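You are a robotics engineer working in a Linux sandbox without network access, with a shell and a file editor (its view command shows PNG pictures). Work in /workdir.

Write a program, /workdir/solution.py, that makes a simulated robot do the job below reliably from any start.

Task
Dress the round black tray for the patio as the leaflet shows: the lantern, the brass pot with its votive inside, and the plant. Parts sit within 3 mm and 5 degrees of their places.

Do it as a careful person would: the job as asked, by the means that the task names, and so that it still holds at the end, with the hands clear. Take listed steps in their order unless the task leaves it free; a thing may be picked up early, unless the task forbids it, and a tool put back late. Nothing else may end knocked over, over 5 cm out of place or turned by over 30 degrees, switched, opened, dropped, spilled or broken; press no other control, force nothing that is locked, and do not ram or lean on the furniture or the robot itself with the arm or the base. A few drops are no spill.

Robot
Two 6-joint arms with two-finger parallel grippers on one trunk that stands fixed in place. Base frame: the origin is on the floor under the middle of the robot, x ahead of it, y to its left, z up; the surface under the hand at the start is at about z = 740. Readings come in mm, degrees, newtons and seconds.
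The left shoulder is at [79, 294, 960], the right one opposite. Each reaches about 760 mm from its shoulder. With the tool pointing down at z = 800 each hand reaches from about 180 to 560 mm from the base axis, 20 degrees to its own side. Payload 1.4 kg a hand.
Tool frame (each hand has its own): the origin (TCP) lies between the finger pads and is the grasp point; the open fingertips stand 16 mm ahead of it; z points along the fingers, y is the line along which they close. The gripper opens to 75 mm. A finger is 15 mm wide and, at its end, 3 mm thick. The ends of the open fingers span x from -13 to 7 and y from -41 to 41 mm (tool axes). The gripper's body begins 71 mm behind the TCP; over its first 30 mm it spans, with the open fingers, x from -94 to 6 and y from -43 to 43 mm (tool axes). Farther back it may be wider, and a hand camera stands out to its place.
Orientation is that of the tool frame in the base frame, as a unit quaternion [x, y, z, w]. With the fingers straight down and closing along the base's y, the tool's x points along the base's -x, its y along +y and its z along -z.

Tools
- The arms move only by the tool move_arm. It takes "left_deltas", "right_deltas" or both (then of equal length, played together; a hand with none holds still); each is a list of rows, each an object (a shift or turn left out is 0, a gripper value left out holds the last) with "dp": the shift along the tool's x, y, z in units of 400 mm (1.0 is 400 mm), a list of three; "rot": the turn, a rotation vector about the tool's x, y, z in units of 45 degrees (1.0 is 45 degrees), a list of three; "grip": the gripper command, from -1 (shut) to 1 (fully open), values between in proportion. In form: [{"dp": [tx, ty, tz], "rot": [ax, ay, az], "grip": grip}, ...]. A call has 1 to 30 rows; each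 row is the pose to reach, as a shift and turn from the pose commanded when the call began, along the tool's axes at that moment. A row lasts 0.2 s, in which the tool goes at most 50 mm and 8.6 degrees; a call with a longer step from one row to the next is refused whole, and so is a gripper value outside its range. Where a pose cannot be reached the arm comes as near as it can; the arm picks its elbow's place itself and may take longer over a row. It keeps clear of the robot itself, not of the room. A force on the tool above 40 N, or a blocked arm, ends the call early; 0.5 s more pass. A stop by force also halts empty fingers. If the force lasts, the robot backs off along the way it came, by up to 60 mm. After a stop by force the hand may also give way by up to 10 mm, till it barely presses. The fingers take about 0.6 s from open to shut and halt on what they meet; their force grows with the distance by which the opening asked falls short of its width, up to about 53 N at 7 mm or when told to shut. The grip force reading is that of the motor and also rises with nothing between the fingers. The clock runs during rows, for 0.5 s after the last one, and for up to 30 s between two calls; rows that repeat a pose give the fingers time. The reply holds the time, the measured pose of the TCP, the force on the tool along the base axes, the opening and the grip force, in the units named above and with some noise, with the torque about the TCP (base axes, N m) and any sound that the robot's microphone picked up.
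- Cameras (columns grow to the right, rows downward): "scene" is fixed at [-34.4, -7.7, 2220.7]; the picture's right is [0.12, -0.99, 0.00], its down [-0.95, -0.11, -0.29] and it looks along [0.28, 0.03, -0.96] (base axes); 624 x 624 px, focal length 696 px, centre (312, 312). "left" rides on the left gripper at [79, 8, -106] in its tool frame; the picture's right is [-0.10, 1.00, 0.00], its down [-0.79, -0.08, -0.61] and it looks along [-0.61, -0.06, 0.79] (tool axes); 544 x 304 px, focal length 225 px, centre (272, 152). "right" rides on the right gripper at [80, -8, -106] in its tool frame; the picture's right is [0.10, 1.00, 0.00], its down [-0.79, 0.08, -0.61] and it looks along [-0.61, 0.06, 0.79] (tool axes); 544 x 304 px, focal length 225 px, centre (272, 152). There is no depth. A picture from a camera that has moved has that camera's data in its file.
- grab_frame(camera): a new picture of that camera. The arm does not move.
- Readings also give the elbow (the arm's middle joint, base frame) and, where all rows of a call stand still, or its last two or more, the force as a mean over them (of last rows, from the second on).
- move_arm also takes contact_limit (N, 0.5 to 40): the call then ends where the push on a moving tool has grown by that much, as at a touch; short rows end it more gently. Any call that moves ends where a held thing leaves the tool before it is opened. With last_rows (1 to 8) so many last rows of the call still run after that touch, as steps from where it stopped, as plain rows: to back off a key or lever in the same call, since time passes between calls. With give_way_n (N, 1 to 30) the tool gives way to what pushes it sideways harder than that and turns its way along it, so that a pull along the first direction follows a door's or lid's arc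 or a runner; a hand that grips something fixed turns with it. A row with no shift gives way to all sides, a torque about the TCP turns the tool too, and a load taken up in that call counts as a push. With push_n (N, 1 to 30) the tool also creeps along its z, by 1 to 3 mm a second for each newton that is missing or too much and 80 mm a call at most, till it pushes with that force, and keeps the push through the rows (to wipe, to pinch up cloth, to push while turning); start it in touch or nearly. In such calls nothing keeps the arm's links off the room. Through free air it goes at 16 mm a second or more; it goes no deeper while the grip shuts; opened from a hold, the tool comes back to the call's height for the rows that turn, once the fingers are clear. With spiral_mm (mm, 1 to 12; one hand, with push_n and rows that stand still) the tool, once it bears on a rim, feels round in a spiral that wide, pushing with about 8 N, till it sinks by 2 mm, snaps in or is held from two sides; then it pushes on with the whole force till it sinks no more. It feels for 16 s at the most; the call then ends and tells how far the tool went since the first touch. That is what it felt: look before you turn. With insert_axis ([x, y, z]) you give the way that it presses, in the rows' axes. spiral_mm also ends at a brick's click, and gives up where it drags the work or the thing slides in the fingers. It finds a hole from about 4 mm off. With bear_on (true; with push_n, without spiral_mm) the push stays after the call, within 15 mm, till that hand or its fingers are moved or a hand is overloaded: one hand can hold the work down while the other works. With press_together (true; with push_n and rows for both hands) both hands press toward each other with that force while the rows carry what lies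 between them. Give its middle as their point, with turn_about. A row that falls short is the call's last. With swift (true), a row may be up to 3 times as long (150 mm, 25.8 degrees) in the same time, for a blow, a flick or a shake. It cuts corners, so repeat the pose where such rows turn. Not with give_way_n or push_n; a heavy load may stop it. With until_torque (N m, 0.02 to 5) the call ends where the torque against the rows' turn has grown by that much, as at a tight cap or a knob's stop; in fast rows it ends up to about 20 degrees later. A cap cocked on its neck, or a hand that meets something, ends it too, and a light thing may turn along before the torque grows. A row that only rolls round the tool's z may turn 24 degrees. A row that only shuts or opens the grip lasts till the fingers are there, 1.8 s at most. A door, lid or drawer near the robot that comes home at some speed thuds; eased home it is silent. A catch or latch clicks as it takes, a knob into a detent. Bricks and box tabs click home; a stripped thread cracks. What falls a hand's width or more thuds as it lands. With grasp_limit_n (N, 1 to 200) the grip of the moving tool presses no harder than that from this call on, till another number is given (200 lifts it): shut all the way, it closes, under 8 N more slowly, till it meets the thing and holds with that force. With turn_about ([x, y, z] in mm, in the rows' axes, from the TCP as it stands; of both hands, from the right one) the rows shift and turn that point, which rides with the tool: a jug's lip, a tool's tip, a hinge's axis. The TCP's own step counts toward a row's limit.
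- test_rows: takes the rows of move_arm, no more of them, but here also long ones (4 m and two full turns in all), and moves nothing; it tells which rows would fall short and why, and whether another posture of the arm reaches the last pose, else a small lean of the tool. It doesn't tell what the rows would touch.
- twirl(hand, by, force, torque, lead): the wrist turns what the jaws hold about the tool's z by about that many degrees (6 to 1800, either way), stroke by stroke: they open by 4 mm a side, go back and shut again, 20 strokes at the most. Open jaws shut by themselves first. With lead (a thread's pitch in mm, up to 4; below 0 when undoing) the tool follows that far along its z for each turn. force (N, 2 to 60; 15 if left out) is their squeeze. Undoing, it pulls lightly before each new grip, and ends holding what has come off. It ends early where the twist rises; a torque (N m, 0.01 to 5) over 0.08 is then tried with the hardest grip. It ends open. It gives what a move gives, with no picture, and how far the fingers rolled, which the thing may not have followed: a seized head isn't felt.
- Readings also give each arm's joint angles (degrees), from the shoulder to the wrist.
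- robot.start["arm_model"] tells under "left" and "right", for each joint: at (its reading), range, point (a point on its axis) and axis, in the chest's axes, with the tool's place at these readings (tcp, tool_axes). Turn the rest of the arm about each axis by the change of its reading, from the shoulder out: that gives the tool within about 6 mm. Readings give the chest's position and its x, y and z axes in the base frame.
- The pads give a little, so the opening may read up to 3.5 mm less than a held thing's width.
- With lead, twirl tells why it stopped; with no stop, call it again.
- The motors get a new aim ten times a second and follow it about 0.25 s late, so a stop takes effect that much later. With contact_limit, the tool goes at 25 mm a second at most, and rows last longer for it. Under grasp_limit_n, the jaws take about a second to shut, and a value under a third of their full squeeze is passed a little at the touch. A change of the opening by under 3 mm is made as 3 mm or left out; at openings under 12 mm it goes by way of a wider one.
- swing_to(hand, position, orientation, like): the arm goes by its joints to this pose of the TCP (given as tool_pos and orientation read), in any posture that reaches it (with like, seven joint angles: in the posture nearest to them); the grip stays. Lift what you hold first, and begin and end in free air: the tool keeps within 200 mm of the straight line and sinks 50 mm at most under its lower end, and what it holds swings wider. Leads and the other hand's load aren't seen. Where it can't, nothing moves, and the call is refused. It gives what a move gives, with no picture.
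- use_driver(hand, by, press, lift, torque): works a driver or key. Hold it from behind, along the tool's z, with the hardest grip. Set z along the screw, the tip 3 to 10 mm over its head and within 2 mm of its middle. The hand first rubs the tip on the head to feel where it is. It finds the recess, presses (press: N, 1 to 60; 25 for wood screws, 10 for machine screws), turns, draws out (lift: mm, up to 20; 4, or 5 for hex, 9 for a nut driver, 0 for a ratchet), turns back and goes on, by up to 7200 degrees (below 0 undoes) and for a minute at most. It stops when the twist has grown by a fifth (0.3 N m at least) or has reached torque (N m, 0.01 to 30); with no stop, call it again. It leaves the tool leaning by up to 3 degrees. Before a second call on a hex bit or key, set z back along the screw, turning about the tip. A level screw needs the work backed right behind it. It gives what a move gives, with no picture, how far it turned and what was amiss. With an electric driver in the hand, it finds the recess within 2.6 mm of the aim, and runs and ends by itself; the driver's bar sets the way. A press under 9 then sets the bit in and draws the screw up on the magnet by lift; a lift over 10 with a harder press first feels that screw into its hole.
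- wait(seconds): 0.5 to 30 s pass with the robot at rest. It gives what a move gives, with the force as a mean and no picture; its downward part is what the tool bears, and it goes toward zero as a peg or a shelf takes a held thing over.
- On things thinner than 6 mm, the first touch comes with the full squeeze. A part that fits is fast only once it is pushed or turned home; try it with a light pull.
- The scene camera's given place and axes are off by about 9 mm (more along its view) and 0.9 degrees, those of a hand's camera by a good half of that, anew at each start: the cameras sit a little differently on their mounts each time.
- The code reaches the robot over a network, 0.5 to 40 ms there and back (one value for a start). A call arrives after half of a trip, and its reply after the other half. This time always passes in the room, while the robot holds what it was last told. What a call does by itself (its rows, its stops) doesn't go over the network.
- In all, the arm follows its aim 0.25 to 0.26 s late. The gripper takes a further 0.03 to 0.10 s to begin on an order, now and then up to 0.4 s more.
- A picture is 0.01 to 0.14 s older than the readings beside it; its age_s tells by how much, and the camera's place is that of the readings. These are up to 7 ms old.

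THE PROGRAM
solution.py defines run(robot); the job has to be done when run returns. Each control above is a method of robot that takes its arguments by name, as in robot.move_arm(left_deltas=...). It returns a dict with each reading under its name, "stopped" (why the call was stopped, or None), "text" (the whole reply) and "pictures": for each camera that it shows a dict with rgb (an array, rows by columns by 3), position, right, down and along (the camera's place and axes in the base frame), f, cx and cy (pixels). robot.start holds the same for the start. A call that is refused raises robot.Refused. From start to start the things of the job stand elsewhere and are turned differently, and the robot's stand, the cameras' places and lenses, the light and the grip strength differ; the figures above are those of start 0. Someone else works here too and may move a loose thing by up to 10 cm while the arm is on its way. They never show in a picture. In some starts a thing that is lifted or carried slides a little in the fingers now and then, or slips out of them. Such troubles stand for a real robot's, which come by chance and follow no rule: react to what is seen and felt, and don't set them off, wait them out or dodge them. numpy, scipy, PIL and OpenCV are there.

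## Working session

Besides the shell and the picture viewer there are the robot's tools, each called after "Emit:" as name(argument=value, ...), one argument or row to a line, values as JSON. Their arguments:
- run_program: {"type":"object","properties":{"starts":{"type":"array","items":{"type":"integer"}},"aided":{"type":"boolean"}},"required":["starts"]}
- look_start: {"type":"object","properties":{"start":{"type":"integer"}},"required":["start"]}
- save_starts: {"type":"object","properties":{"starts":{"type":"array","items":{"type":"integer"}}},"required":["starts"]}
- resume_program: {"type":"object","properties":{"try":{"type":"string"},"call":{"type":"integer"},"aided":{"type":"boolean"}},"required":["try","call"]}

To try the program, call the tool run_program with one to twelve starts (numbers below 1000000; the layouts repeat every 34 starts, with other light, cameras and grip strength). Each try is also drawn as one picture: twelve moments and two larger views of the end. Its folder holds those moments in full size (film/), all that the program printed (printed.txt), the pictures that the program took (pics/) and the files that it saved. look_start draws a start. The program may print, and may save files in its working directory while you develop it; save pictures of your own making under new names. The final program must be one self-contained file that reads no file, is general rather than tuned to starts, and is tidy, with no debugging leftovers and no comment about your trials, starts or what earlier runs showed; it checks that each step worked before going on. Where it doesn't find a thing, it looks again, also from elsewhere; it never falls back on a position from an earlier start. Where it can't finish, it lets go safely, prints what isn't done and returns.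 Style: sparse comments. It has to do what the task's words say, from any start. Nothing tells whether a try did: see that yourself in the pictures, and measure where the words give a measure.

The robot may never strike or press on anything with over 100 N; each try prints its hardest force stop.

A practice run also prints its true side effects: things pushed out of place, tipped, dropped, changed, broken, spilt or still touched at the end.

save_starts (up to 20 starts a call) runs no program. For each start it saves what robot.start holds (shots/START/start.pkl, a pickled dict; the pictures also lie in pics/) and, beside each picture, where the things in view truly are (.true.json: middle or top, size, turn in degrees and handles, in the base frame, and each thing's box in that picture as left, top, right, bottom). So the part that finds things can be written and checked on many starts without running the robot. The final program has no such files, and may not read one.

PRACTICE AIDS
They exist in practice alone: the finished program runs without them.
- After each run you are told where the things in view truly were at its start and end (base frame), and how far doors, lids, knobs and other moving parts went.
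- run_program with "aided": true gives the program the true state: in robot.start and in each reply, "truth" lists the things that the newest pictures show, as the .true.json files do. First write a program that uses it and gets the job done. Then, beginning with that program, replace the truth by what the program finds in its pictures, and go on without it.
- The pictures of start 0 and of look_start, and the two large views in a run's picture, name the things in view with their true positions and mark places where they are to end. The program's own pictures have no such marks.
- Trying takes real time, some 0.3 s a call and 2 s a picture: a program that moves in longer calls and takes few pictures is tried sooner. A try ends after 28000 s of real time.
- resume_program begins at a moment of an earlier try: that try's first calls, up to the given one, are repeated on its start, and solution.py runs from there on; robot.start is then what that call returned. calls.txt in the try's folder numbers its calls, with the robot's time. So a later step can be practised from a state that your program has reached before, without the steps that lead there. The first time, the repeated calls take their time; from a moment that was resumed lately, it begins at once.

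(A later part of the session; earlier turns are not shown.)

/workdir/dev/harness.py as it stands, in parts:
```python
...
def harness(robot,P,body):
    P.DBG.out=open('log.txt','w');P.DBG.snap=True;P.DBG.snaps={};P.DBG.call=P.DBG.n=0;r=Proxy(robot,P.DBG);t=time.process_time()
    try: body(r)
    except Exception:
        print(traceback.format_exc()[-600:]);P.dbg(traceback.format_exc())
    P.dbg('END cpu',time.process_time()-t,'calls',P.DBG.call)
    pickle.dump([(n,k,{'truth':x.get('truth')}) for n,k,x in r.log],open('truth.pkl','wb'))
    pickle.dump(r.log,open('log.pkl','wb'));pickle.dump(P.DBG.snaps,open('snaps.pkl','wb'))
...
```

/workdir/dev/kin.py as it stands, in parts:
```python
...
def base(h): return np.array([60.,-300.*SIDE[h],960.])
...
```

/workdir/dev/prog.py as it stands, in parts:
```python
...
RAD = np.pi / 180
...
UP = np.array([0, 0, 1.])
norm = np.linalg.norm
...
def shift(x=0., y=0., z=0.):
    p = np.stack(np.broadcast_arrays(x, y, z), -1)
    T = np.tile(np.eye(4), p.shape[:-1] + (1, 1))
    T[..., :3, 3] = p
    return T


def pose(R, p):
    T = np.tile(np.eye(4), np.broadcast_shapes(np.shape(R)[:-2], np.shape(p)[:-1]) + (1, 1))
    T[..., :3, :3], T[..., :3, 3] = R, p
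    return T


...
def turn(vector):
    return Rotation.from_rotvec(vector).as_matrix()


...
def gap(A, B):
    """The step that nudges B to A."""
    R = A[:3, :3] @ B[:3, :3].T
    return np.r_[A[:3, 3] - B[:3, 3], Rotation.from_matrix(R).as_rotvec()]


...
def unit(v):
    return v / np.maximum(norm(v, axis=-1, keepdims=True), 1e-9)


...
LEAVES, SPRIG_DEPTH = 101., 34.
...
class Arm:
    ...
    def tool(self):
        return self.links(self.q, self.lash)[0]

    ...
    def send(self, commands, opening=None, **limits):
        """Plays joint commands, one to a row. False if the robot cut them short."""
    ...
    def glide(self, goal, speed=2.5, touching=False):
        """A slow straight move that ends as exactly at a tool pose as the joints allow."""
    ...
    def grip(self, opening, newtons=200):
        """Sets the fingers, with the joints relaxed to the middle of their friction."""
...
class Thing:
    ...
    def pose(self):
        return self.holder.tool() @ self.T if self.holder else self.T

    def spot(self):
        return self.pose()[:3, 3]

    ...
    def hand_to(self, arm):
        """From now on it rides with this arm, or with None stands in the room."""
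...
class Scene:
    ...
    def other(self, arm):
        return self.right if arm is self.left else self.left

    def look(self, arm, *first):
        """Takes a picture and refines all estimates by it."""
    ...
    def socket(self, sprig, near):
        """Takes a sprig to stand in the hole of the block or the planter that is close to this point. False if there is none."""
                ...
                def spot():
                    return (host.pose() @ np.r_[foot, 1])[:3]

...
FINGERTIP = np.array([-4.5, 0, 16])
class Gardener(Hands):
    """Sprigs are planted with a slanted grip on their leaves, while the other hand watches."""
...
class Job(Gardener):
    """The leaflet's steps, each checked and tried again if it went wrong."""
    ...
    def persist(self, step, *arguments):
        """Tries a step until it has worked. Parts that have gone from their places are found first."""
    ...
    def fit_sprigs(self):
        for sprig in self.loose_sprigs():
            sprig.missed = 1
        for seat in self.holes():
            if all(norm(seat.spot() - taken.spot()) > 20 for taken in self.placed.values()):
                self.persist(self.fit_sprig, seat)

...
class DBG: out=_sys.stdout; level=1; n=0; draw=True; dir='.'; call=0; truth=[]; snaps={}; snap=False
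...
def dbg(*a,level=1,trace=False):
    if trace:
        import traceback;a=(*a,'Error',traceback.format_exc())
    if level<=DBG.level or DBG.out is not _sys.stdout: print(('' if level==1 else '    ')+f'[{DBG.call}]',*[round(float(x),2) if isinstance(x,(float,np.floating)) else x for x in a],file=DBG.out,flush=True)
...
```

```bash
cd /workdir && sed -n '/^class Arm/,$p' src/c_arm.py
```

```text
class Arm:
    """One arm: where it truly is, and moves that make up for its friction."""

    def __init__(self, job, name):
        self.job, self.name, self.side = job, name, 1 if name == 'left' else -1
        self.shoulder = np.array([60., 300. * self.side, 960.])
        self.error = np.zeros(36)
        self.error[LASH] = np.array([-.17, -.07, -.03, -.07, -.09, -.08]) * RAD
        self.error[FLEX] = np.array([0, .07, .05, .7, 1., 0]) * RAD
        self.error[FOOT] = sigmas((9, 0, -3), (0, -1, 0))
        self.index = job.belief.add(self, np.r_[
            np.array([.8, .8, .8, 2.5, 1.5, 1.5]) * RAD, WOBBLE_SIZE, np.full(6, .05 * RAD),
            np.array([0, .06, .08, .3, .4, 0]) * RAD, sigmas((7, 2, 3), (.4, .6, 0)), sigmas((4.5, 3, 6), .45)])
        start = job.robot.start
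        self.q = self.command = self.reading(start)
        self.width, self.opening = start[name + '_width'], OPEN
        camera = np.r_[start['pictures'][name]['position'], 1]
        self.mount = pose(turn(np.array(MOUNTS[name]) * RAD), (inverse(chain(self.shoulder, self.q)[0]) @ camera)[:3])
        self.lash = np.zeros(6)
        self.friction = Friction()
        self.held = self.hold = None
        self.hand_looks = 0

    def nudge(self, step):
        self.error += step

    def reading(self, reply):
        a, s = reply[self.name + '_joint angles'], -self.side
        q = np.array([s * a[0], a[1], a[3], a[4], s * (90 - a[5]), s * a[6]]) * RAD
        T, points, axes = chain(self.shoulder, q)
        J = np.cross(axes, T[:3, 3] - points).T
        return q + J.T @ np.linalg.solve(J @ J.T + 30 ** 2 * 20 * np.eye(3), reply[self.name + '_tool_pos'] - T[:3, 3])

    def torques(self, q):
        T, points, axes = chain(self.shoulder, q)
        spot = self.held.T @ [0, 0, self.held.shape.height / 2, 1] if self.held else np.array([0, 0, 0, 1.])
        per_kg = load_lever(points, axes, (T @ spot)[..., :3])
        return own_weight(points, axes) + (self.held.shape.kg if self.held else 0) * per_kg, per_kg

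    def twists(self):
        """How a degree of each joint's command shifts and turns the commanded pose, in mm."""
        _, points, axes = chain(self.shoulder, self.command)
        return np.c_[np.cross(axes, self.shoulder + [400, 0, -100] - points), 250 * axes].T * RAD

    def slack(self, q, lash):
        e = self.error
        return e[ZERO] + e[WOBBLE] + e[LASH] * lash + e[FLEX] * self.torques(q)[0]

    def footing(self):
        return nudged(shift(*self.shoulder), self.error[FOOT]) @ shift(*-self.shoulder)

    def links(self, q, lash=0.):
        T, points, axes = chain(self.shoulder, q + self.slack(q, lash))
        foot = self.footing()
        return foot @ T, carry(foot, points), axes @ foot[:3, :3].T

    def balls(self, q, opening):
        """Centres and radii of balls that cover the links and the hand, and the tool's pose."""
        T, points, axes = self.links(q)
        links = [points[..., k, :] * (1 - f) + points[..., k + 1, :] * f
                 for k, steps in ((1, (.45, .7)), (2, (0, .2, .4, .6, .8)), (3, (0,))) for f in steps]
        links.append(points[..., 4, :] + 55 * axes[..., 4, :])
        radii = np.r_[np.full(len(links) - 1, 46.), 38, HAND_RADII]
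        return np.concatenate([np.stack(links, -2), carry(T, hand_dots(opening))], -2), radii, T

    def tool(self):
        return self.links(self.q, self.lash)[0]

    def lens(self):
        return nudged(self.mount, self.error[LENS])

    def camera(self):
        return self.tool() @ self.lens()

    def solve(self, T, lash=0.):
        """The readings at which the tool truly has these poses."""
        bent = joints_for(self.shoulder, inverse(self.footing()) @ T)
        return bent - self.slack(bent - self.slack(bent, lash), lash)

    def jacobian(self, spot, with_lens=False):
        """How a spot that rides on the tool, or on the camera, depends on all estimates."""
        T, points, axes = self.links(self.q, self.lash)
        joints = np.c_[np.cross(axes, spot - points), axes].T
        lens = lever(spot - (T @ self.lens())[:3, 3]) @ both(T) * with_lens
        J = np.zeros((6, len(self.job.belief.P)))
        J[:, self.index] = np.hstack([joints, joints, joints * self.lash, joints * self.torques(self.q)[0],
                                      lever(spot - points[0]), lens])
        return J

    def moved(self, q, via=()):
        """Follows the play in the joints to a new reading, and lets the local calibration fade."""
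        for step in np.diff([self.q, *via, q], axis=0):
            self.lash = np.clip(self.lash + step / (.2 * RAD), -1, 1)
        keep = np.exp(-norm(q - self.q) / (35 * RAD))
        P, index = self.job.belief.P, self.index[WOBBLE]
        P[index] *= keep
        P[:, index] *= keep
        self.job.belief.loosen(index, WOBBLE_SIZE * np.sqrt(1 - keep ** 2))
        self.error[WOBBLE] *= keep
        self.q = q

    def send(self, commands, opening=None, **limits):
        """Plays joint commands, one to a row. False if the robot cut them short."""
        if opening is not None:
            self.opening = opening
        commands = np.clip(commands, LOW - 2.2 * RAD, HIGH + 2.2 * RAD)
        for first in range(0, len(commands), 30):
            part = commands[first:first + 30]
            steps = inverse(chain(self.shoulder, self.command)[0]) @ chain(self.shoulder, part)[0]
            turns = Rotation.from_matrix(steps[:, :3, :3]).as_rotvec() / (45 * RAD)
            rows = [{'dp': (T[:3, 3] / 400).tolist(), 'rot': w.tolist(), 'grip': 2 * self.opening / OPEN - 1}
                    for T, w in zip(steps, turns)]
            try:
                self.reply = self.job.robot.move_arm(**{self.name + '_deltas': rows}, **limits)
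            except self.job.robot.Refused as refusal:
                raise Trouble(f'a move of the {self.name} arm was refused') from refusal
            self.command, self.width = part[-1], self.reply[self.name + '_width']
            idle = self.job.other(self)
            idle.moved(idle.reading(self.reply))  # it may creep
            short = any('out of reach' in key for key in self.reply)
            if short or self.reply['stopped']:
                dbg('CUT', self.name, self.reply['stopped'], [k for k in self.reply if 'reach' in k])
                for arm in self.job.arms if self.reply['stopped'] else [self]:
                    arm.command = arm.reading(self.reply)
                    arm.friction.expect_offset(arm.twists())
                return False
        return True

    def play(self, path, opening=None, touching=False, hold=1):
        """Follows joint readings, one to a row, with the commands leading by the friction."""
        path = np.vstack([self.q, path])
        steps = np.diff(path, axis=0)
        way = np.sign(steps) * (abs(steps).sum(0) > .08 * RAD)
        way = np.vstack([way[:1], way])
        for k in range(1, len(way)):
            way[k] = np.where(abs(steps[k - 1]) > .003 * RAD, way[k], way[k - 1])
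        commands = path + Friction.terms(way, *self.torques(path)) @ self.friction.x * RAD
        rows = [self.command]
        for u in commands:
            size = gap(*chain(self.shoulder, np.array([u, rows[-1]]))[0])
            n = int(max(norm(size[:3]) / 46, norm(size[3:]) / (8 * RAD))) + 1
            rows.extend(np.linspace(rows[-1], u, n + 1)[1:])
        done = self.send(rows[1:] + rows[-1:] * hold, opening)
        q = self.reading(self.reply)
        run = np.where(np.logical_and.accumulate((way[1:] == way[-1])[::-1])[::-1], steps, 0).sum(0)
        ran = way[-1] * (run + q - path[-1]) > .15 * RAD
        self.moved(q, [q - run - q + path[-1]] if done and len(steps) > 1 and (abs(run - steps.sum(0)) > .1 * RAD).any() else ())
        if not done:
            if not self.reply['stopped']:
                self.command = q + (commands - path)[norm(path - q, axis=1).argmin()]  # a move that falls short keeps its lead
            raise Trouble(f'the {self.name} arm was stopped')
        if not touching:
            terms, lead = Friction.terms(way[-1], *self.torques(q)), (self.command - q) / RAD
            self.command = self.command + self.friction.learn(terms, self.twists(), ran, lead, norm(path[-1] - path[0])) * RAD
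        dbg('play', self.name[0], len(rows), 'q', q / RAD, 'err', (q - path[-1]) / RAD, 'way', way[-1].astype(int), level=2)

    def travel(self, legs, speed=40., opening=None, touching=False):
        """Runs along legs of closely spaced joint readings, easing in and out of each."""
        path = []
        for leg in legs:
            T = chain(self.shoulder, leg)[0]
            length = np.maximum(norm(np.diff(T[:, :3, 3], axis=0), axis=1), norm(np.diff(leg, axis=0), axis=1) * 330)
            way = np.r_[0, np.cumsum(length + 1e-9)]
            pace = np.minimum(np.arange(int(way[-1] / speed) + 3) + 1, 3.)
            f = np.cumsum(np.minimum(pace, pace[::-1]))
            path.append(np.column_stack([np.interp(f / f[-1] * way[-1], way, joint) for joint in leg.T]))
        self.play(np.vstack(path), opening, touching)

    def glide(self, goal, speed=2.5, touching=False):
        """A slow straight move that ends as exactly at a tool pose as the joints allow."""
        start, end = self.tool(), self.solve(goal, self.lash)
        end = self.solve(goal, np.clip(self.lash + (end - self.q) / (.2 * RAD), -1, 1))
        step = gap(goal, start)
        f = np.linspace(0, 1, int(np.clip(max(norm(step[:3]), 200 * norm(step[3:])) / speed, 3, 26)) + 1)[:, None]
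        path = self.solve(nudged(start, f * step))
        if not np.isfinite(path).all() or not within(end, -2 * RAD):
            raise Trouble(f'the {self.name} arm cannot reach that far')
        self.play((path + (1 - f) * (self.q - path[0]) + f * (end - path[-1]))[1:], touching=touching)

    def grips(self):
        return self.hold.least < self.width < self.hold.width + 9

    def grip(self, opening, newtons=200):
        """Sets the fingers, with the joints relaxed to the middle of their friction."""
        rest = self.q + Friction.terms(np.zeros(6), *self.torques(self.q)) @ self.friction.x * RAD
        done = self.send(np.linspace(self.command, rest, 3)[[1, 2, 2, 2, 2, 2]], opening, grasp_limit_n=newtons)
        for _ in range(8 * (opening == 0)):
            before = self.width
            done = done and self.send(np.array([rest] * 3))
            if before - self.width < .4:
                break
        self.moved(self.reading(self.reply))
        if not done:
            raise Trouble(f'the {self.name} hand was stopped')
```

View /workdir/tmp/sheet.png

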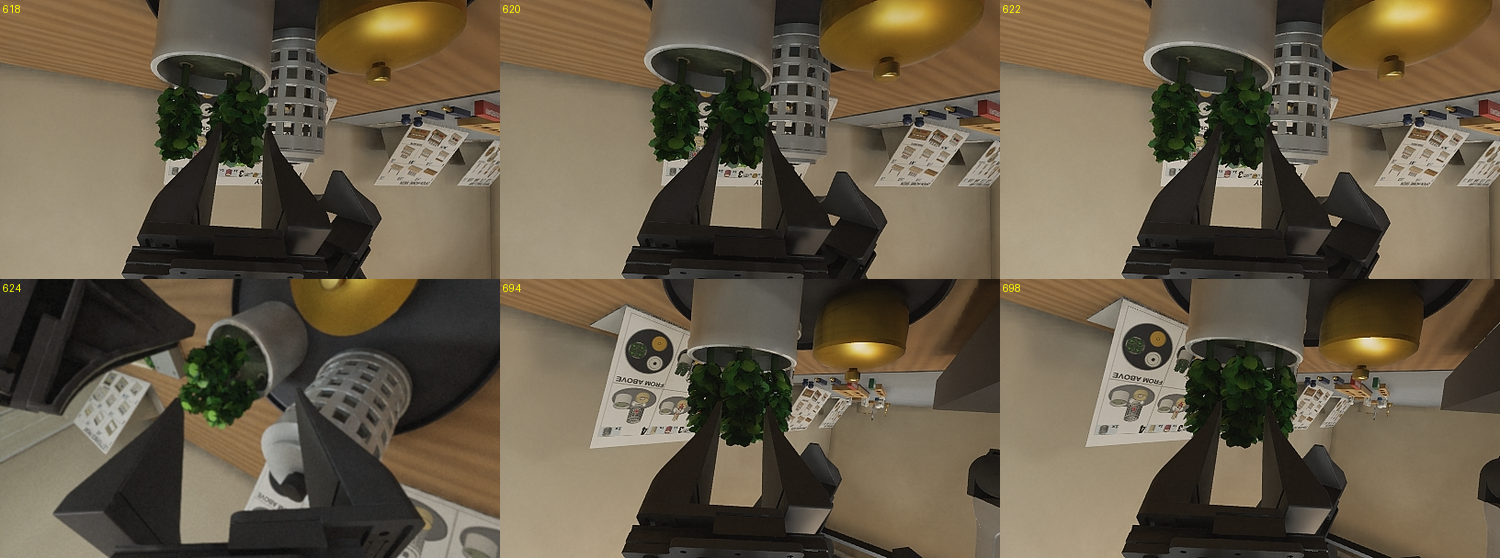

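```bash
cd /workdir && cat dev/full.py; echo ------; cat dev/hooks.py; echo ------; sed -n '/def persist/,$p' src/i_job.py
```

```text
import sys; sys.path.insert(0,'/workdir/dev')
import prog as P, harness as H
def run(robot):
    H.harness(robot,P,P.run)
------
# dev hooks: logging + overlays
import pickle as _pk, os as _os, sys as _sys, time as _time
np.set_printoptions(precision=2,suppress=True,linewidth=220)
class DBG: out=_sys.stdout; level=1; n=0; draw=True; dir='.'; call=0; truth=[]; snaps={}; snap=False
_ALL={**SHAPES,"prop":PROP,"slab":SLAB[0]};_NAMES={id(s):n for n,s in _ALL.items()}
def _shape(n): return _ALL[n]
Shape.__reduce__=lambda s:(_shape,(_NAMES[id(s)],))
_HOLDS=[*HOLDS.values(),BY_LEAVES,BY_STEM,ASKEW,*TURNING["votive"],*TURNING["candle"]]
def _hold(k): return _HOLDS[k]
Hold.__reduce__=lambda s:(_hold,(_HOLDS.index(s),))
def dbg(*a,level=1,trace=False):
    if trace:
        import traceback;a=(*a,'Error',traceback.format_exc())
    if level<=DBG.level or DBG.out is not _sys.stdout: print(('' if level==1 else '    ')+f'[{DBG.call}]',*[round(float(x),2) if isinstance(x,(float,np.floating)) else x for x in a],file=DBG.out,flush=True)
def overlay(job,view,z=2):
    im=cv2.resize(view.rgb,None,fx=z,fy=z,interpolation=cv2.INTER_CUBIC);cam=view.camera
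    for t in job.known():
        f=view.fits.get(t);T=inverse(cam)@t.pose()
        if f is None: continue
        col=(0,255,0) if f.match>.45 else (255,0,0)
        for p,d in zip(pixels(carry(T,f.edges[:,:3])),f.d): cv2.circle(im,tuple(((p+.5)*z*8-4).astype(int)),5,col if abs(d)<.9 else (255,0,255),-1,cv2.LINE_AA,3)
    return im
def dbg_view(job,view,when,first=()):
    if when=='before':
        DBG.n+=1
        if DBG.snap:
            r=job.robot;job.robot=None;DBG.snaps[DBG.call]=_pk.dumps((job,view.arm,first));job.robot=r
        return
    dbg('look',DBG.n,view.arm.name,' '.join(f"{t.name[:3]}{t.name[-1]}:{f.count}/{f.match*100:.0f}" for t,f in view.fits.items() if f))
    o=''
    for t in first:
        if t.T is None: continue
        c=(t.pose()@[0,0,t.shape.height/2,1])[:3];m=[x for x in DBG.truth if x['name'].endswith(t.name)]
        if m: x=min(m,key=lambda x:norm(c-x['centre']));o+=f" | {t.name} true {np.array(x['centre']).astype(int)} t{x['tilt']} y{x['yaw']:.0f} err {np.round(c-x['centre'],1)} t{t.tilt()/RAD:.1f}"
    if o: dbg('   ',o)
    if DBG.draw: cv2.imwrite(f'{DBG.dir}/v{DBG.call:03d}.jpg',overlay(job,view)[...,::-1],[1,85])
------
    def persist(self, step, *arguments):
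        """Tries a step until it has worked. Parts that have gone from their places are found first."""
        for self.setbacks in range(8):
            try:
                for part in self.vanished():
                    self.inspect(part)
                return step(*arguments)
            except (Trouble, ValueError) as trouble:
                dbg('TROUBLE', repr(trouble), trace=not isinstance(trouble, Trouble))
                last = trouble
                self.free_hands()
        raise last

    def fit_parts(self):
        while to_do := [name for name in self.seats if self.parts[name] not in self.placed]:
            self.persist(self.fit_part, to_do[0])
            self.undo_strays()

    def fit_sprigs(self):
        for sprig in self.loose_sprigs():
            sprig.missed = 1
        for seat in self.holes():
            if all(norm(seat.spot() - taken.spot()) > 20 for taken in self.placed.values()):
                self.persist(self.fit_sprig, seat)

    def review(self):
        """Looks over the finished tray. A sprig that does not show no longer counts as placed."""
        views = []
        for arm in self.arms:
            self.park(self.other(arm))
            self.view_from(arm, self.tray.spot() + [0, 0, 90], 300, 10, row=95, through=self.known())
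            views.append(self.look(arm, self.tray, self.parts['lantern lid'], self.parts['pot lid']))
        for sprig in self.sprigs:
            if sprig in self.placed and not self.shows_planted(sprig, views):
                del self.placed[sprig]
        dbg('review', [(thing.name, round(float(norm((thing.spot() - seat.root.spot())[:2])), 1), thing.missed) for thing, seat in self.placed.items()])

    def left_over(self):
        things = [self.parts[name] for name in self.seats] + self.sprigs
        return [thing.name for thing in things if thing not in self.placed or self.strayed(thing)]

    def dress(self):
        self.persist(self.explore)
        for last_round in False, True:
            self.fit_parts()
            self.fit_sprigs()
            self.persist(self.review)
            if last_round or not self.left_over():
                return
            self.undo_strays()

    def finish(self):
        for arm in self.arms:
            try:
                self.park(arm)
            except Trouble as trouble:
                print(f'Not parked: {trouble}.')
        missing = self.left_over()
        print(f'Not in place: {", ".join(missing)}.' if missing else 'The tray is dressed.')


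def run(robot):
    job = Job(robot)
    try:
        job.dress()
    except Exception as trouble:
        dbg('TROUBLE, the last', repr(trouble), trace=True)
        print(f'Stopped: {trouble}.')
        job.free_hands()
    job.finish()
```

```bash
cd /workdir && cat > dev/exp_nudge.py <<'E'
import sys; sys.path.insert(0,'/workdir/dev')
import prog as P, harness as H, numpy as np, contextlib, random
from prog import *
VARIANTS='ABDE'
def lean(job,seat,ahead):
    t=P.DBG.truth;pl=[x for x in t if 'planter' in x['name']];sp=[x for x in t if 'boxwood' in x['name']]
    if not pl or not sp: return None
    want=(seat.spot()-job.planter.spot())[:2]+pl[0]['centre'][:2]
    x=min(sp,key=lambda x:norm(x['centre'][:2]-want));e=x['centre'][:2]-want
    return [round(float(e@ahead[:2]),1),round(float(e@np.cross(UP,ahead)[:2]),1),x['tilt'],x['centre'][2]] if norm(e)<9 else None
def leave_upright(self,arm,seat,tool):
    sprig, ahead, watcher = arm.held, unit(tool[:3, 2] * [1, 1, 0]), self.other(arm)
    home=seat.spot()
    def fork(depth): return pose(tool[:3, :3], seat.spot() + [0, 0, 108] + (depth - 16) * ahead) @ shift(*-FINGERTIP)
    order=list(VARIANTS*2);random.shuffle(order)
    for n,v in enumerate(order):
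        drift=np.zeros(3);base=shift(*(seat.spot()-home))@tool
        if n:
            arm.grip(50);arm.glide(base@shift(z=-12),4.);self.look(arm,self.planter);arm.glide(base);arm.grip(0,8);P.dbg('regrip',arm.width)
        pivot = seat.spot() + [0, 0, SPRIG_DEPTH / 2]
        with contextlib.suppress(Trouble):
            arm.glide(pose(turn(3.3 * RAD * np.cross(ahead, UP)), pivot) @ shift(*-pivot - [0, 0, .5]) @ base, touching=True)
        if not n: sprig.hand_to(None)
        arm.grip(50);arm.hold=None
        self.socket(sprig, seat.spot())
        arm.glide(fork(-14), 4.)
        arm.grip(32)
        self.look(arm, self.planter)
        for depth in -3.5, .2, .2, .2:
            arm.glide(shift(*-drift) @ fork(depth))
            self.look(arm, self.planter)
            off = gap(arm.tool() @ shift(*FINGERTIP), fork(depth) @ shift(*FINGERTIP))[:3]
            if depth + off @ ahead > -.7: break
            drift += .6 * np.clip(off, -2.5, 2.5)
        at=lean(self,seat,ahead);mid=None
        if v=='B': arm.send([arm.command]*3,44)
        if v=='E':
            for w in 35.5,39,44: arm.send([arm.command]*2,w)
        if v=='D': arm.glide(shift(*-4*ahead)@arm.tool(),.4)
        if v!='A': self.look(arm,self.planter);mid=lean(self,seat,ahead)
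        arm.glide(arm.tool() @ shift(z=-25), 4.)
        self.look(arm,self.planter)
        P.dbg('EXP',repr((v,n,np.round(off@np.c_[ahead,np.cross(UP,ahead),UP]+[depth,0,0],1).tolist(),at,mid,lean(self,seat,ahead))))
def dress(self):
    self.persist(self.explore)
    self.persist(self.fit_part,'planter')
    self.fit_sprigs()
P.Gardener.leave_upright=leave_upright;P.Job.dress=dress
def run(robot):
    H.harness(robot,P,P.run)
E
python build.py && cp dev/exp_nudge.py solution.py && cat dev/harness.py | head -70; sed -n '/def fit_sprig(/,/def persist/p' src/i_job.py | head -70
```

```text
import sys,pickle,traceback,time,os,json
import numpy as np,cv2
class Proxy:
    def __init__(s,robot,DBG):
        s.r=robot;s.start=robot.start;s.Refused=robot.Refused;s.log=[('start',{},robot.start)];s.D=DBG;s.seen=[];s.note(robot.start)
    def note(s,r):
        new=r.get('truth') or []
        s.seen=[t for t in s.seen if not any(t['name']==x['name'] and ('sprig' != t['name'][-5:] or np.linalg.norm(np.subtract(t['centre'],x['centre']))<25) for x in new)]+list(new)
        s.D.truth=s.seen
    def __getattr__(s,n):
        if n.startswith('__'): raise AttributeError(n)
        def f(**k):
            r=getattr(s.r,n)(**k);s.D.call+=1;s.log.append((n,k,dict(r,pictures={c:dict(p,png=cv2.imencode('.png',p['rgb'])[1],rgb=None) for c,p in r.get('pictures',{}).items()})))
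            if n=='grab_frame': s.note(r)
            return r
        return f
def snapshot(job,name):
    r=job.robot;job.robot=None;pickle.dump(job,open(name,'wb'));job.robot=r
def harness(robot,P,body):
    P.DBG.out=open('log.txt','w');P.DBG.snap=True;P.DBG.snaps={};P.DBG.call=P.DBG.n=0;r=Proxy(robot,P.DBG);t=time.process_time()
    try: body(r)
    except Exception:
        print(traceback.format_exc()[-600:]);P.dbg(traceback.format_exc())
    P.dbg('END cpu',time.process_time()-t,'calls',P.DBG.call)
    pickle.dump([(n,k,{'truth':x.get('truth')}) for n,k,x in r.log],open('truth.pkl','wb'))
    pickle.dump(r.log,open('log.pkl','wb'));pickle.dump(P.DBG.snaps,open('snaps.pkl','wb'))
def report(P,job,truth=None):
    truth=truth or P.DBG.truth
    for t in job.known():
        c=(t.pose()@[0,0,t.shape.height/2,1])[:3] if t.name!='leaflet' else (t.pose()@[96,0,132,1])[:3]
        m=[x for x in truth if x['name'].endswith(t.name)]
        if m:
            x=min(m,key=lambda x:np.linalg.norm(c-x['centre']));z=t.pose()[:3,2]
            yaw=np.arctan2(z[1],z[0]) if t.name=='sprig' else np.arctan2(*t.pose()[1::-1,0])
            P.dbg('REP',t.name,c,'err',c-x['centre'],'tilt',t.tilt()/P.RAD,x['tilt'],'yaw',yaw/P.RAD,x['yaw'])
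    P.dbg('unknown',[t.name for t in [*job.parts.values(),*job.sprigs] if t.T is None])
class Replay:
    """replays a logged run, as long as the calls are of the same kind"""
    class Refused(Exception): pass
    def __init__(s,d): s.log=pickle.load(open(d+'/log.pkl','rb'));s.start=s.log[0][2];s.k=0
    def __getattr__(s,n):
        if n.startswith('__'): raise AttributeError(n)
        def f(**k):
            s.k+=1;assert s.log[s.k][0]==n,(s.k,n);return s.log[s.k][2]
        return f
def load(P,r,run,call):
    job=pickle.load(open(f'/workdir/runs/{run}/job{call}.pkl','rb'));job.robot=r;P.DBG.call=call
    for t in [*job.parts.values(),*job.sprigs]: t.shape=P.SHAPES[t.name]
    fresh=object.__new__(P.Job);r0=pickle.load(open(f'/workdir/shots/0/start.pkl','rb'))
    class R: start=r0
    fresh.__init__(R)
    for k,v in vars(fresh).items():
        if not hasattr(job,k): setattr(job,k,v)
    for a,b in zip([*job.arms,*job.parts.values(),*job.sprigs],[*fresh.arms,*fresh.parts.values(),*fresh.sprigs]):
        for k,v in vars(b).items():
            if not hasattr(a,k): setattr(a,k,v)
    for n,s in fresh.seats.items(): s.host=job.parts[s.host.name];job.seats[n]=s
    return job

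def rgb_of(log,call,name):
    return cv2.imdecode(log[call][2]['pictures'][name]['png'],cv2.IMREAD_COLOR)
class Past:
    """the job as it was when a call's picture had just been taken"""
    def __init__(s,run):
        import glob
        d=sorted(glob.glob(f'/workdir/runs/{run}*'))[0];s.log=pickle.load(open(d+'/log.pkl','rb'));s.snaps=pickle.load(open(d+'/snaps.pkl','rb'));s.dir=d
    def at(s,call):
        job,arm,first=pickle.loads(s.snaps[call]);pic=dict(s.log[call][2]['pictures'][arm.name]);pic['rgb']=rgb_of(s.log,call,arm.name)
        class R:
            def grab_frame(_,camera): return {'pictures':{camera:pic}}
    def fit_sprig(self, seat):
        arm, views = self.right, []
        sprig = self.ready_sprig(arm, seat)
        if not seat.holds(sprig):
            self.inspect(sprig)
            grasp = self.choose(sprig, seat, [arm])[2]
            if grasp is None:
                raise Trouble('no sprig is within reach')
            self.take(arm, sprig, HOLDS['sprig'], grasp)
            views.append(self.plant(arm, seat))
        if not (self.shows_planted(sprig, views) and seat.holds(sprig)):
            sprig.missed = 1
            raise Trouble('a sprig is not in its hole')
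        self.socket(sprig, seat.spot())
        self.placed[sprig] = seat
        dbg('placed sprig')

    def free_hands(self):
        """Puts down what the hands hold and draws them back."""
        for arm, gently in itertools.product(self.arms, (True, True, False)):
            try:
                if arm.held and arm.grips() and gently:
                    self.put_down(arm)
                elif arm.hold:
                    if arm.held and arm.grips():
                        self.sink(arm)
                    if arm.held:
                        arm.held.missed = 1
                    self.let_go(arm)
            except Trouble as trouble:
                dbg('TROUBLE in recovery', trouble)

    def persist(self, step, *arguments):
```

Emit:
run_program(
  starts=[442,444,447,448,449,451],
  aided=true,
)

```text
start 442: the program ran to its end; ended at 1443 s after 936 calls; force stops 0; side effects: none; picture: runs/045_start442/film.png
truly, at the start (base frame, mm): round tray middle [345.0, 45.0, 750.0], turned -90.0 degrees; lantern base middle [237.0, 296.0, 754.0], turned -89.0 degrees; battery candle middle [556.0, 370.0, 785.0], turned -37.0 degrees; lattice sleeve middle [396.0, 442.0, 815.0], turned -142.0 degrees; lantern lid middle [202.0, 462.0, 761.0], turned -90.0 degrees; brass pot middle [224.0, -193.0, 771.0], turned 2.0 degrees; scented votive middle [367.0, 277.0, 762.0], turned 28.0 degrees; pot lid middle [239.0, -432.0, 762.0], turned -163.0 degrees; round planter middle [368.0, -211.0, 789.0], turned -20.0 degrees; boxwood sprig middle [595.0, -375.0, 763.0], turned 6.0 degrees; boxwood sprig middle [574.0, -221.0, 762.0], turned 127.0 degrees; boxwood sprig middle [203.0, -292.0, 762.0], turned 39.0 degrees; boxwood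 sprig middle [528.0, -315.0, 763.0], turned -135.0 degrees; sprig block middle [410.0, -360.0, 760.0], turned -90.0 degrees; tray leaflet middle [675.0, 59.0, 873.0], turned -91.0 degrees
truly, at the end (base frame, mm): round tray middle [345.0, 45.0, 750.0], turned -90.0 degrees; lantern base middle [237.0, 296.0, 754.0], turned -89.0 degrees; battery candle middle [556.0, 370.0, 785.0], turned -37.0 degrees; lattice sleeve middle [396.0, 442.0, 815.0], turned -142.0 degrees; lantern lid middle [202.0, 462.0, 761.0], turned -90.0 degrees; brass pot middle [224.0, -193.0, 771.0], turned 2.0 degrees; scented votive middle [367.0, 277.0, 762.0], turned 28.0 degrees; pot lid middle [239.0, -432.0, 762.0], turned -163.0 degrees; round planter middle [353.0, -42.0, 794.0], turned -1.0 degrees; boxwood sprig middle [380.0, -66.0, 858.0], turned 132.0 degrees; boxwood sprig middle [328.0, -15.0, 858.0], turned 144.0 degrees; boxwood sprig middle [376.0, -15.0, 858.0], turned 143.0 degrees; boxwood sprig middle [328.0, -66.0, 858.0], turned 144.0 degrees; face panel middle [280.0, -620.0, 756.0], turned -90.0 degrees; panel rest middle [280.0, -620.0, 746.0], turned -90.0 degrees; time plate middle [320.0, 695.0, 758.0], turned -90.0 degrees
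Not in place: pot, lantern base, votive, candle, sleeve, pot lid, lantern lid.

start 444: the program ran to its end; ended at 1296 s after 822 calls; force stops 0; side effects: none; picture: runs/045_start444/film.png
truly, at the start (base frame, mm): round tray middle [338.0, -26.0, 750.0], turned 0.0 degrees; lantern base middle [239.0, 254.0, 754.0], turned -97.0 degrees; battery candle middle [402.0, 330.0, 785.0], turned -40.0 degrees; lattice sleeve middle [569.0, 349.0, 815.0], turned -143.0 degrees; lantern lid middle [283.0, 460.0, 761.0], turned -152.0 degrees; brass pot middle [244.0, -311.0, 771.0], turned 26.0 degrees; scented votive middle [376.0, 192.0, 762.0], turned 18.0 degrees; pot lid middle [209.0, -465.0, 762.0], turned -172.0 degrees; round planter middle [405.0, -260.0, 789.0], turned -90.0 degrees; boxwood sprig middle [568.0, -281.0, 762.0], turned 34.0 degrees; boxwood sprig middle [532.0, -402.0, 762.0], turned -136.0 degrees; boxwood sprig middle [334.0, -510.0, 763.0], turned 1.0 degrees; boxwood sprig middle [529.0, -506.0, 762.0], turned -91.0 degrees; sprig block middle [410.0, -410.0, 760.0], turned -90.0 degrees; tray leaflet middle [672.0, -2.0, 873.0], turned -89.0 degrees
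truly, at the end (base frame, mm): round tray middle [338.0, -26.0, 750.0], turned 0.0 degrees; lantern base middle [239.0, 254.0, 754.0], turned -97.0 degrees; battery candle middle [402.0, 330.0, 785.0], turned -40.0 degrees; lattice sleeve middle [569.0, 349.0, 815.0], turned -143.0 degrees; lantern lid middle [283.0, 460.0, 761.0], turned -152.0 degrees; brass pot middle [244.0, -311.0, 771.0], turned 26.0 degrees; scented votive middle [376.0, 192.0, 762.0], turned 18.0 degrees; pot lid middle [209.0, -465.0, 762.0], turned -172.0 degrees; round planter middle [346.0, -112.0, 794.0], turned -90.0 degrees; boxwood sprig middle [370.0, -135.0, 858.0], turned 142.0 degrees; boxwood sprig middle [322.0, -87.0, 858.0], turned -161.0 degrees; boxwood sprig middle [371.0, -87.0, 858.0], turned 145.0 degrees; boxwood sprig middle [323.0, -138.0, 858.0], turned 114.0 degrees; face panel middle [280.0, -670.0, 756.0], turned -90.0 degrees; panel rest middle [280.0, -670.0, 746.0], turned -90.0 degrees; time plate middle [320.0, 645.0, 758.0], turned -90.0 degrees
Not in place: pot, lantern base, votive, candle, sleeve, pot lid, lantern lid.

start 447: the program ran to its end; ended at 1493 s after 959 calls; force stops 0; side effects: none; picture: runs/045_start447/film.png
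truly, at the start (base frame, mm): round tray middle [433.0, 91.0, 750.0], turned -90.0 degrees; lantern base middle [356.0, 339.0, 754.0], turned -94.0 degrees; battery candle middle [496.0, 315.0, 785.0], turned -86.0 degrees; lattice sleeve middle [576.0, 528.0, 815.0], turned 129.0 degrees; lantern lid middle [351.0, 501.0, 761.0], turned -75.0 degrees; brass pot middle [367.0, -156.0, 771.0], turned 106.0 degrees; scented votive middle [565.0, 300.0, 762.0], turned 104.0 degrees; pot lid middle [349.0, -294.0, 762.0], turned -90.0 degrees; round planter middle [505.0, -160.0, 789.0], turned -90.0 degrees; boxwood sprig middle [743.0, -167.0, 762.0], turned 40.0 degrees; boxwood sprig middle [664.0, -319.0, 762.0], turned -68.0 degrees; boxwood sprig middle [361.0, -408.0, 762.0], turned 43.0 degrees; boxwood sprig middle [612.0, -155.0, 762.0], turned 4.0 degrees; face panel middle [380.0, -570.0, 756.0], turned -90.0 degrees; panel rest middle [380.0, -570.0, 746.0], turned -90.0 degrees; sprig block middle [510.0, -310.0, 760.0], turned -90.0 degrees
truly, at the end (base frame, mm): round tray middle [433.0, 91.0, 750.0], turned -90.0 degrees; lantern base middle [356.0, 339.0, 754.0], turned -94.0 degrees; battery candle middle [496.0, 315.0, 785.0], turned -86.0 degrees; lattice sleeve middle [576.0, 528.0, 815.0], turned 129.0 degrees; lantern lid middle [351.0, 501.0, 761.0], turned -75.0 degrees; brass pot middle [367.0, -156.0, 771.0], turned 106.0 degrees; scented votive middle [565.0, 300.0, 762.0], turned 104.0 degrees; pot lid middle [349.0, -294.0, 762.0], turned -90.0 degrees; round planter middle [440.0, 6.0, 794.0], turned -89.0 degrees; boxwood sprig middle [417.0, 32.0, 858.0], turned -80.0 degrees; boxwood sprig middle [466.0, -16.0, 858.0],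 turned 145.0 degrees; boxwood sprig middle [418.0, -16.0, 858.0], turned 72.0 degrees; boxwood sprig middle [465.0, 31.0, 858.0], turned 126.0 degrees; face panel middle [380.0, -570.0, 756.0], turned -90.0 degrees; panel rest middle [380.0, -570.0, 746.0], turned -90.0 degrees
Not in place: pot, lantern base, votive, candle, sleeve, pot lid, lantern lid.

start 448: the program ran to its end; ended at 1477 s after 951 calls; force stops 0; side effects: none; picture: runs/045_start448/film.png
truly, at the start (base frame, mm): round tray middle [351.0, 7.0, 750.0], turned -88.0 degrees; lantern base middle [275.0, 256.0, 754.0], turned -92.0 degrees; battery candle middle [359.0, 456.0, 785.0], turned -98.0 degrees; lattice sleeve middle [425.0, 356.0, 815.0], turned -91.0 degrees; lantern lid middle [219.0, 402.0, 761.0], turned -99.0 degrees; brass pot middle [215.0, -257.0, 771.0], turned -107.0 degrees; scented votive middle [541.0, 225.0, 762.0], turned -168.0 degrees; pot lid middle [253.0, -406.0, 762.0], turned -93.0 degrees; round planter middle [416.0, -257.0, 789.0], turned -30.0 degrees; boxwood sprig middle [300.0, -510.0, 762.0], turned 46.0 degrees; boxwood sprig middle [518.0, -344.0, 763.0], turned 51.0 degrees; boxwood sprig middle [230.0, -521.0, 762.0], turned -149.0 degrees; boxwood sprig middle [570.0, -478.0, 762.0], turned 104.0 degrees; face panel middle [272.0, -687.0, 756.0], turned -91.0 degrees; panel rest middle [272.0, -687.0, 746.0], turned -91.0 degrees; letterbox hatch middle [420.0, -670.0, 753.0], turned -90.0 degrees
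truly, at the end (base frame, mm): round tray middle [351.0, 7.0, 750.0], turned -88.0 degrees; lantern base middle [275.0, 256.0, 754.0], turned -92.0 degrees; battery candle middle [359.0, 456.0, 785.0], turned -98.0 degrees; lattice sleeve middle [425.0, 356.0, 815.0], turned -91.0 degrees; lantern lid middle [219.0, 402.0, 761.0], turned -99.0 degrees; brass pot middle [215.0, -257.0, 771.0], turned -107.0 degrees; scented votive middle [541.0, 225.0, 762.0], turned -168.0 degrees; pot lid middle [253.0, -406.0, 762.0], turned -93.0 degrees; round planter middle [359.0, -78.0, 794.0], turned 1.0 degrees; boxwood sprig middle [385.0, -102.0, 858.0], turned -179.0 degrees; boxwood sprig middle [336.0, -51.0, 858.0], turned 2.0 degrees; boxwood sprig middle [333.0, -102.0, 858.0], turned 161.0 degrees; boxwood sprig middle [384.0, -52.0, 858.0], turned 151.0 degrees; face panel middle [272.0, -687.0, 756.0], turned -91.0 degrees; time plate middle [320.0, 645.0, 758.0], turned -90.0 degrees; panel rest middle [272.0, -687.0, 746.0], turned -91.0 degrees
Not in place: pot, lantern base, votive, candle, sleeve, pot lid, lantern lid.

start 449: the program ran to its end; ended at 1345 s after 902 calls; force stops 0; side effects: none; picture: runs/045_start449/film.png
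truly, at the start (base frame, mm): round tray middle [406.0, 144.0, 750.0], turned -90.0 degrees; lantern base middle [303.0, 437.0, 754.0], turned -77.0 degrees; battery candle middle [463.0, 392.0, 785.0], turned -22.0 degrees; lattice sleeve middle [458.0, 547.0, 815.0], turned -96.0 degrees; lantern lid middle [311.0, 607.0, 761.0], turned 74.0 degrees; brass pot middle [284.0, -117.0, 771.0], turned -107.0 degrees; scented votive middle [661.0, 447.0, 762.0], turned -113.0 degrees; pot lid middle [295.0, -260.0, 762.0], turned -90.0 degrees; round planter middle [446.0, -103.0, 789.0], turned -84.0 degrees; boxwood sprig middle [642.0, -126.0, 762.0], turned -122.0 degrees; boxwood sprig middle [590.0, -331.0, 762.0], turned 170.0 degrees; boxwood sprig middle [318.0, -370.0, 762.0], turned 126.0 degrees; boxwood sprig middle [610.0, -240.0, 762.0], turned -130.0 degrees; face panel middle [330.0, -520.0, 756.0], turned -90.0 degrees; panel rest middle [330.0, -520.0, 746.0], turned -90.0 degrees; sprig block middle [460.0, -260.0, 760.0], turned -90.0 degrees
truly, at the end (base frame, mm): round tray middle [406.0, 144.0, 750.0], turned -90.0 degrees; lantern base middle [303.0, 437.0, 754.0], turned -77.0 degrees; battery candle middle [463.0, 392.0, 785.0], turned -22.0 degrees; lattice sleeve middle [458.0, 547.0, 815.0], turned -96.0 degrees; lantern lid middle [311.0, 607.0, 761.0], turned 74.0 degrees; brass pot middle [284.0, -117.0, 771.0], turned -107.0 degrees; scented votive middle [661.0, 447.0, 762.0], turned -113.0 degrees; pot lid middle [295.0, -260.0, 762.0], turned -90.0 degrees; round planter middle [413.0, 59.0, 794.0], turned -90.0 degrees; boxwood sprig middle [388.0, 36.0, 858.0], turned 141.0 degrees; boxwood sprig middle [438.0, 37.0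, 858.0], turned 180.0 degrees; boxwood sprig middle [438.0, 86.0, 858.0], turned 144.0 degrees; boxwood sprig middle [389.0, 86.0, 858.0], turned 126.0 degrees; face panel middle [330.0, -520.0, 756.0], turned -90.0 degrees; panel rest middle [330.0, -520.0, 746.0], turned -90.0 degrees; letterbox hatch middle [470.0, -520.0, 753.0], turned -90.0 degrees
Not in place: pot, lantern base, votive, candle, sleeve, pot lid, lantern lid.

start 451: the program ran to its end; ended at 1406 s after 930 calls; force stops 0; side effects: none; picture: runs/045_start451/film.png
truly, at the start (base frame, mm): round tray middle [418.0, 31.0, 750.0], turned -90.0 degrees; lantern base middle [364.0, 282.0, 754.0], turned -86.0 degrees; battery candle middle [469.0, 245.0, 785.0], turned 8.0 degrees; lattice sleeve middle [668.0, 427.0, 815.0], turned -120.0 degrees; lantern lid middle [399.0, 444.0, 761.0], turned -83.0 degrees; brass pot middle [370.0, -222.0, 771.0], turned -90.0 degrees; scented votive middle [551.0, 299.0, 762.0], turned 11.0 degrees; pot lid middle [306.0, -354.0, 762.0], turned -93.0 degrees; round planter middle [501.0, -223.0, 789.0], turned -94.0 degrees; boxwood sprig middle [512.0, -451.0, 762.0], turned 78.0 degrees; boxwood sprig middle [352.0, -455.0, 762.0], turned 113.0 degrees; boxwood sprig middle [733.0, -309.0, 762.0], turned 13.0 degrees; boxwood sprig middle [648.0, -251.0, 762.0], turned -107.0 degrees; face panel middle [380.0, -620.0, 756.0], turned -90.0 degrees; panel rest middle [380.0, -620.0, 746.0], turned -90.0 degrees; sprig block middle [510.0, -360.0, 760.0], turned -90.0 degrees
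truly, at the end (base frame, mm): round tray middle [418.0, 31.0, 750.0], turned -90.0 degrees; lantern base middle [364.0, 282.0, 754.0], turned -86.0 degrees; battery candle middle [469.0, 245.0, 785.0], turned 8.0 degrees; lattice sleeve middle [668.0, 427.0, 815.0], turned -120.0 degrees; lantern lid middle [399.0, 444.0, 761.0], turned -83.0 degrees; brass pot middle [370.0, -222.0, 771.0], turned -90.0 degrees; scented votive middle [551.0, 299.0, 762.0], turned 11.0 degrees; pot lid middle [306.0, -354.0, 762.0], turned -93.0 degrees; round planter middle [427.0, -53.0, 794.0], turned -90.0 degrees; boxwood sprig middle [403.0, -76.0, 858.0], turned 55.0 degrees; boxwood sprig middle [449.0, -27.0, 858.0], turned 139.0 degrees; boxwood sprig middle [403.0, -29.0, 858.0], turned -14.0 degrees; boxwood sprig middle [452.0, -77.0, 858.0], turned 173.0 degrees; face panel middle [380.0, -620.0, 756.0], turned -90.0 degrees; panel rest middle [380.0, -620.0, 746.0], turned -90.0 degrees; time plate middle [420.0, 695.0, 758.0], turned -90.0 degrees
Not in place: pot, lantern base, votive, candle, sleeve, pot lid, lantern lid.
```

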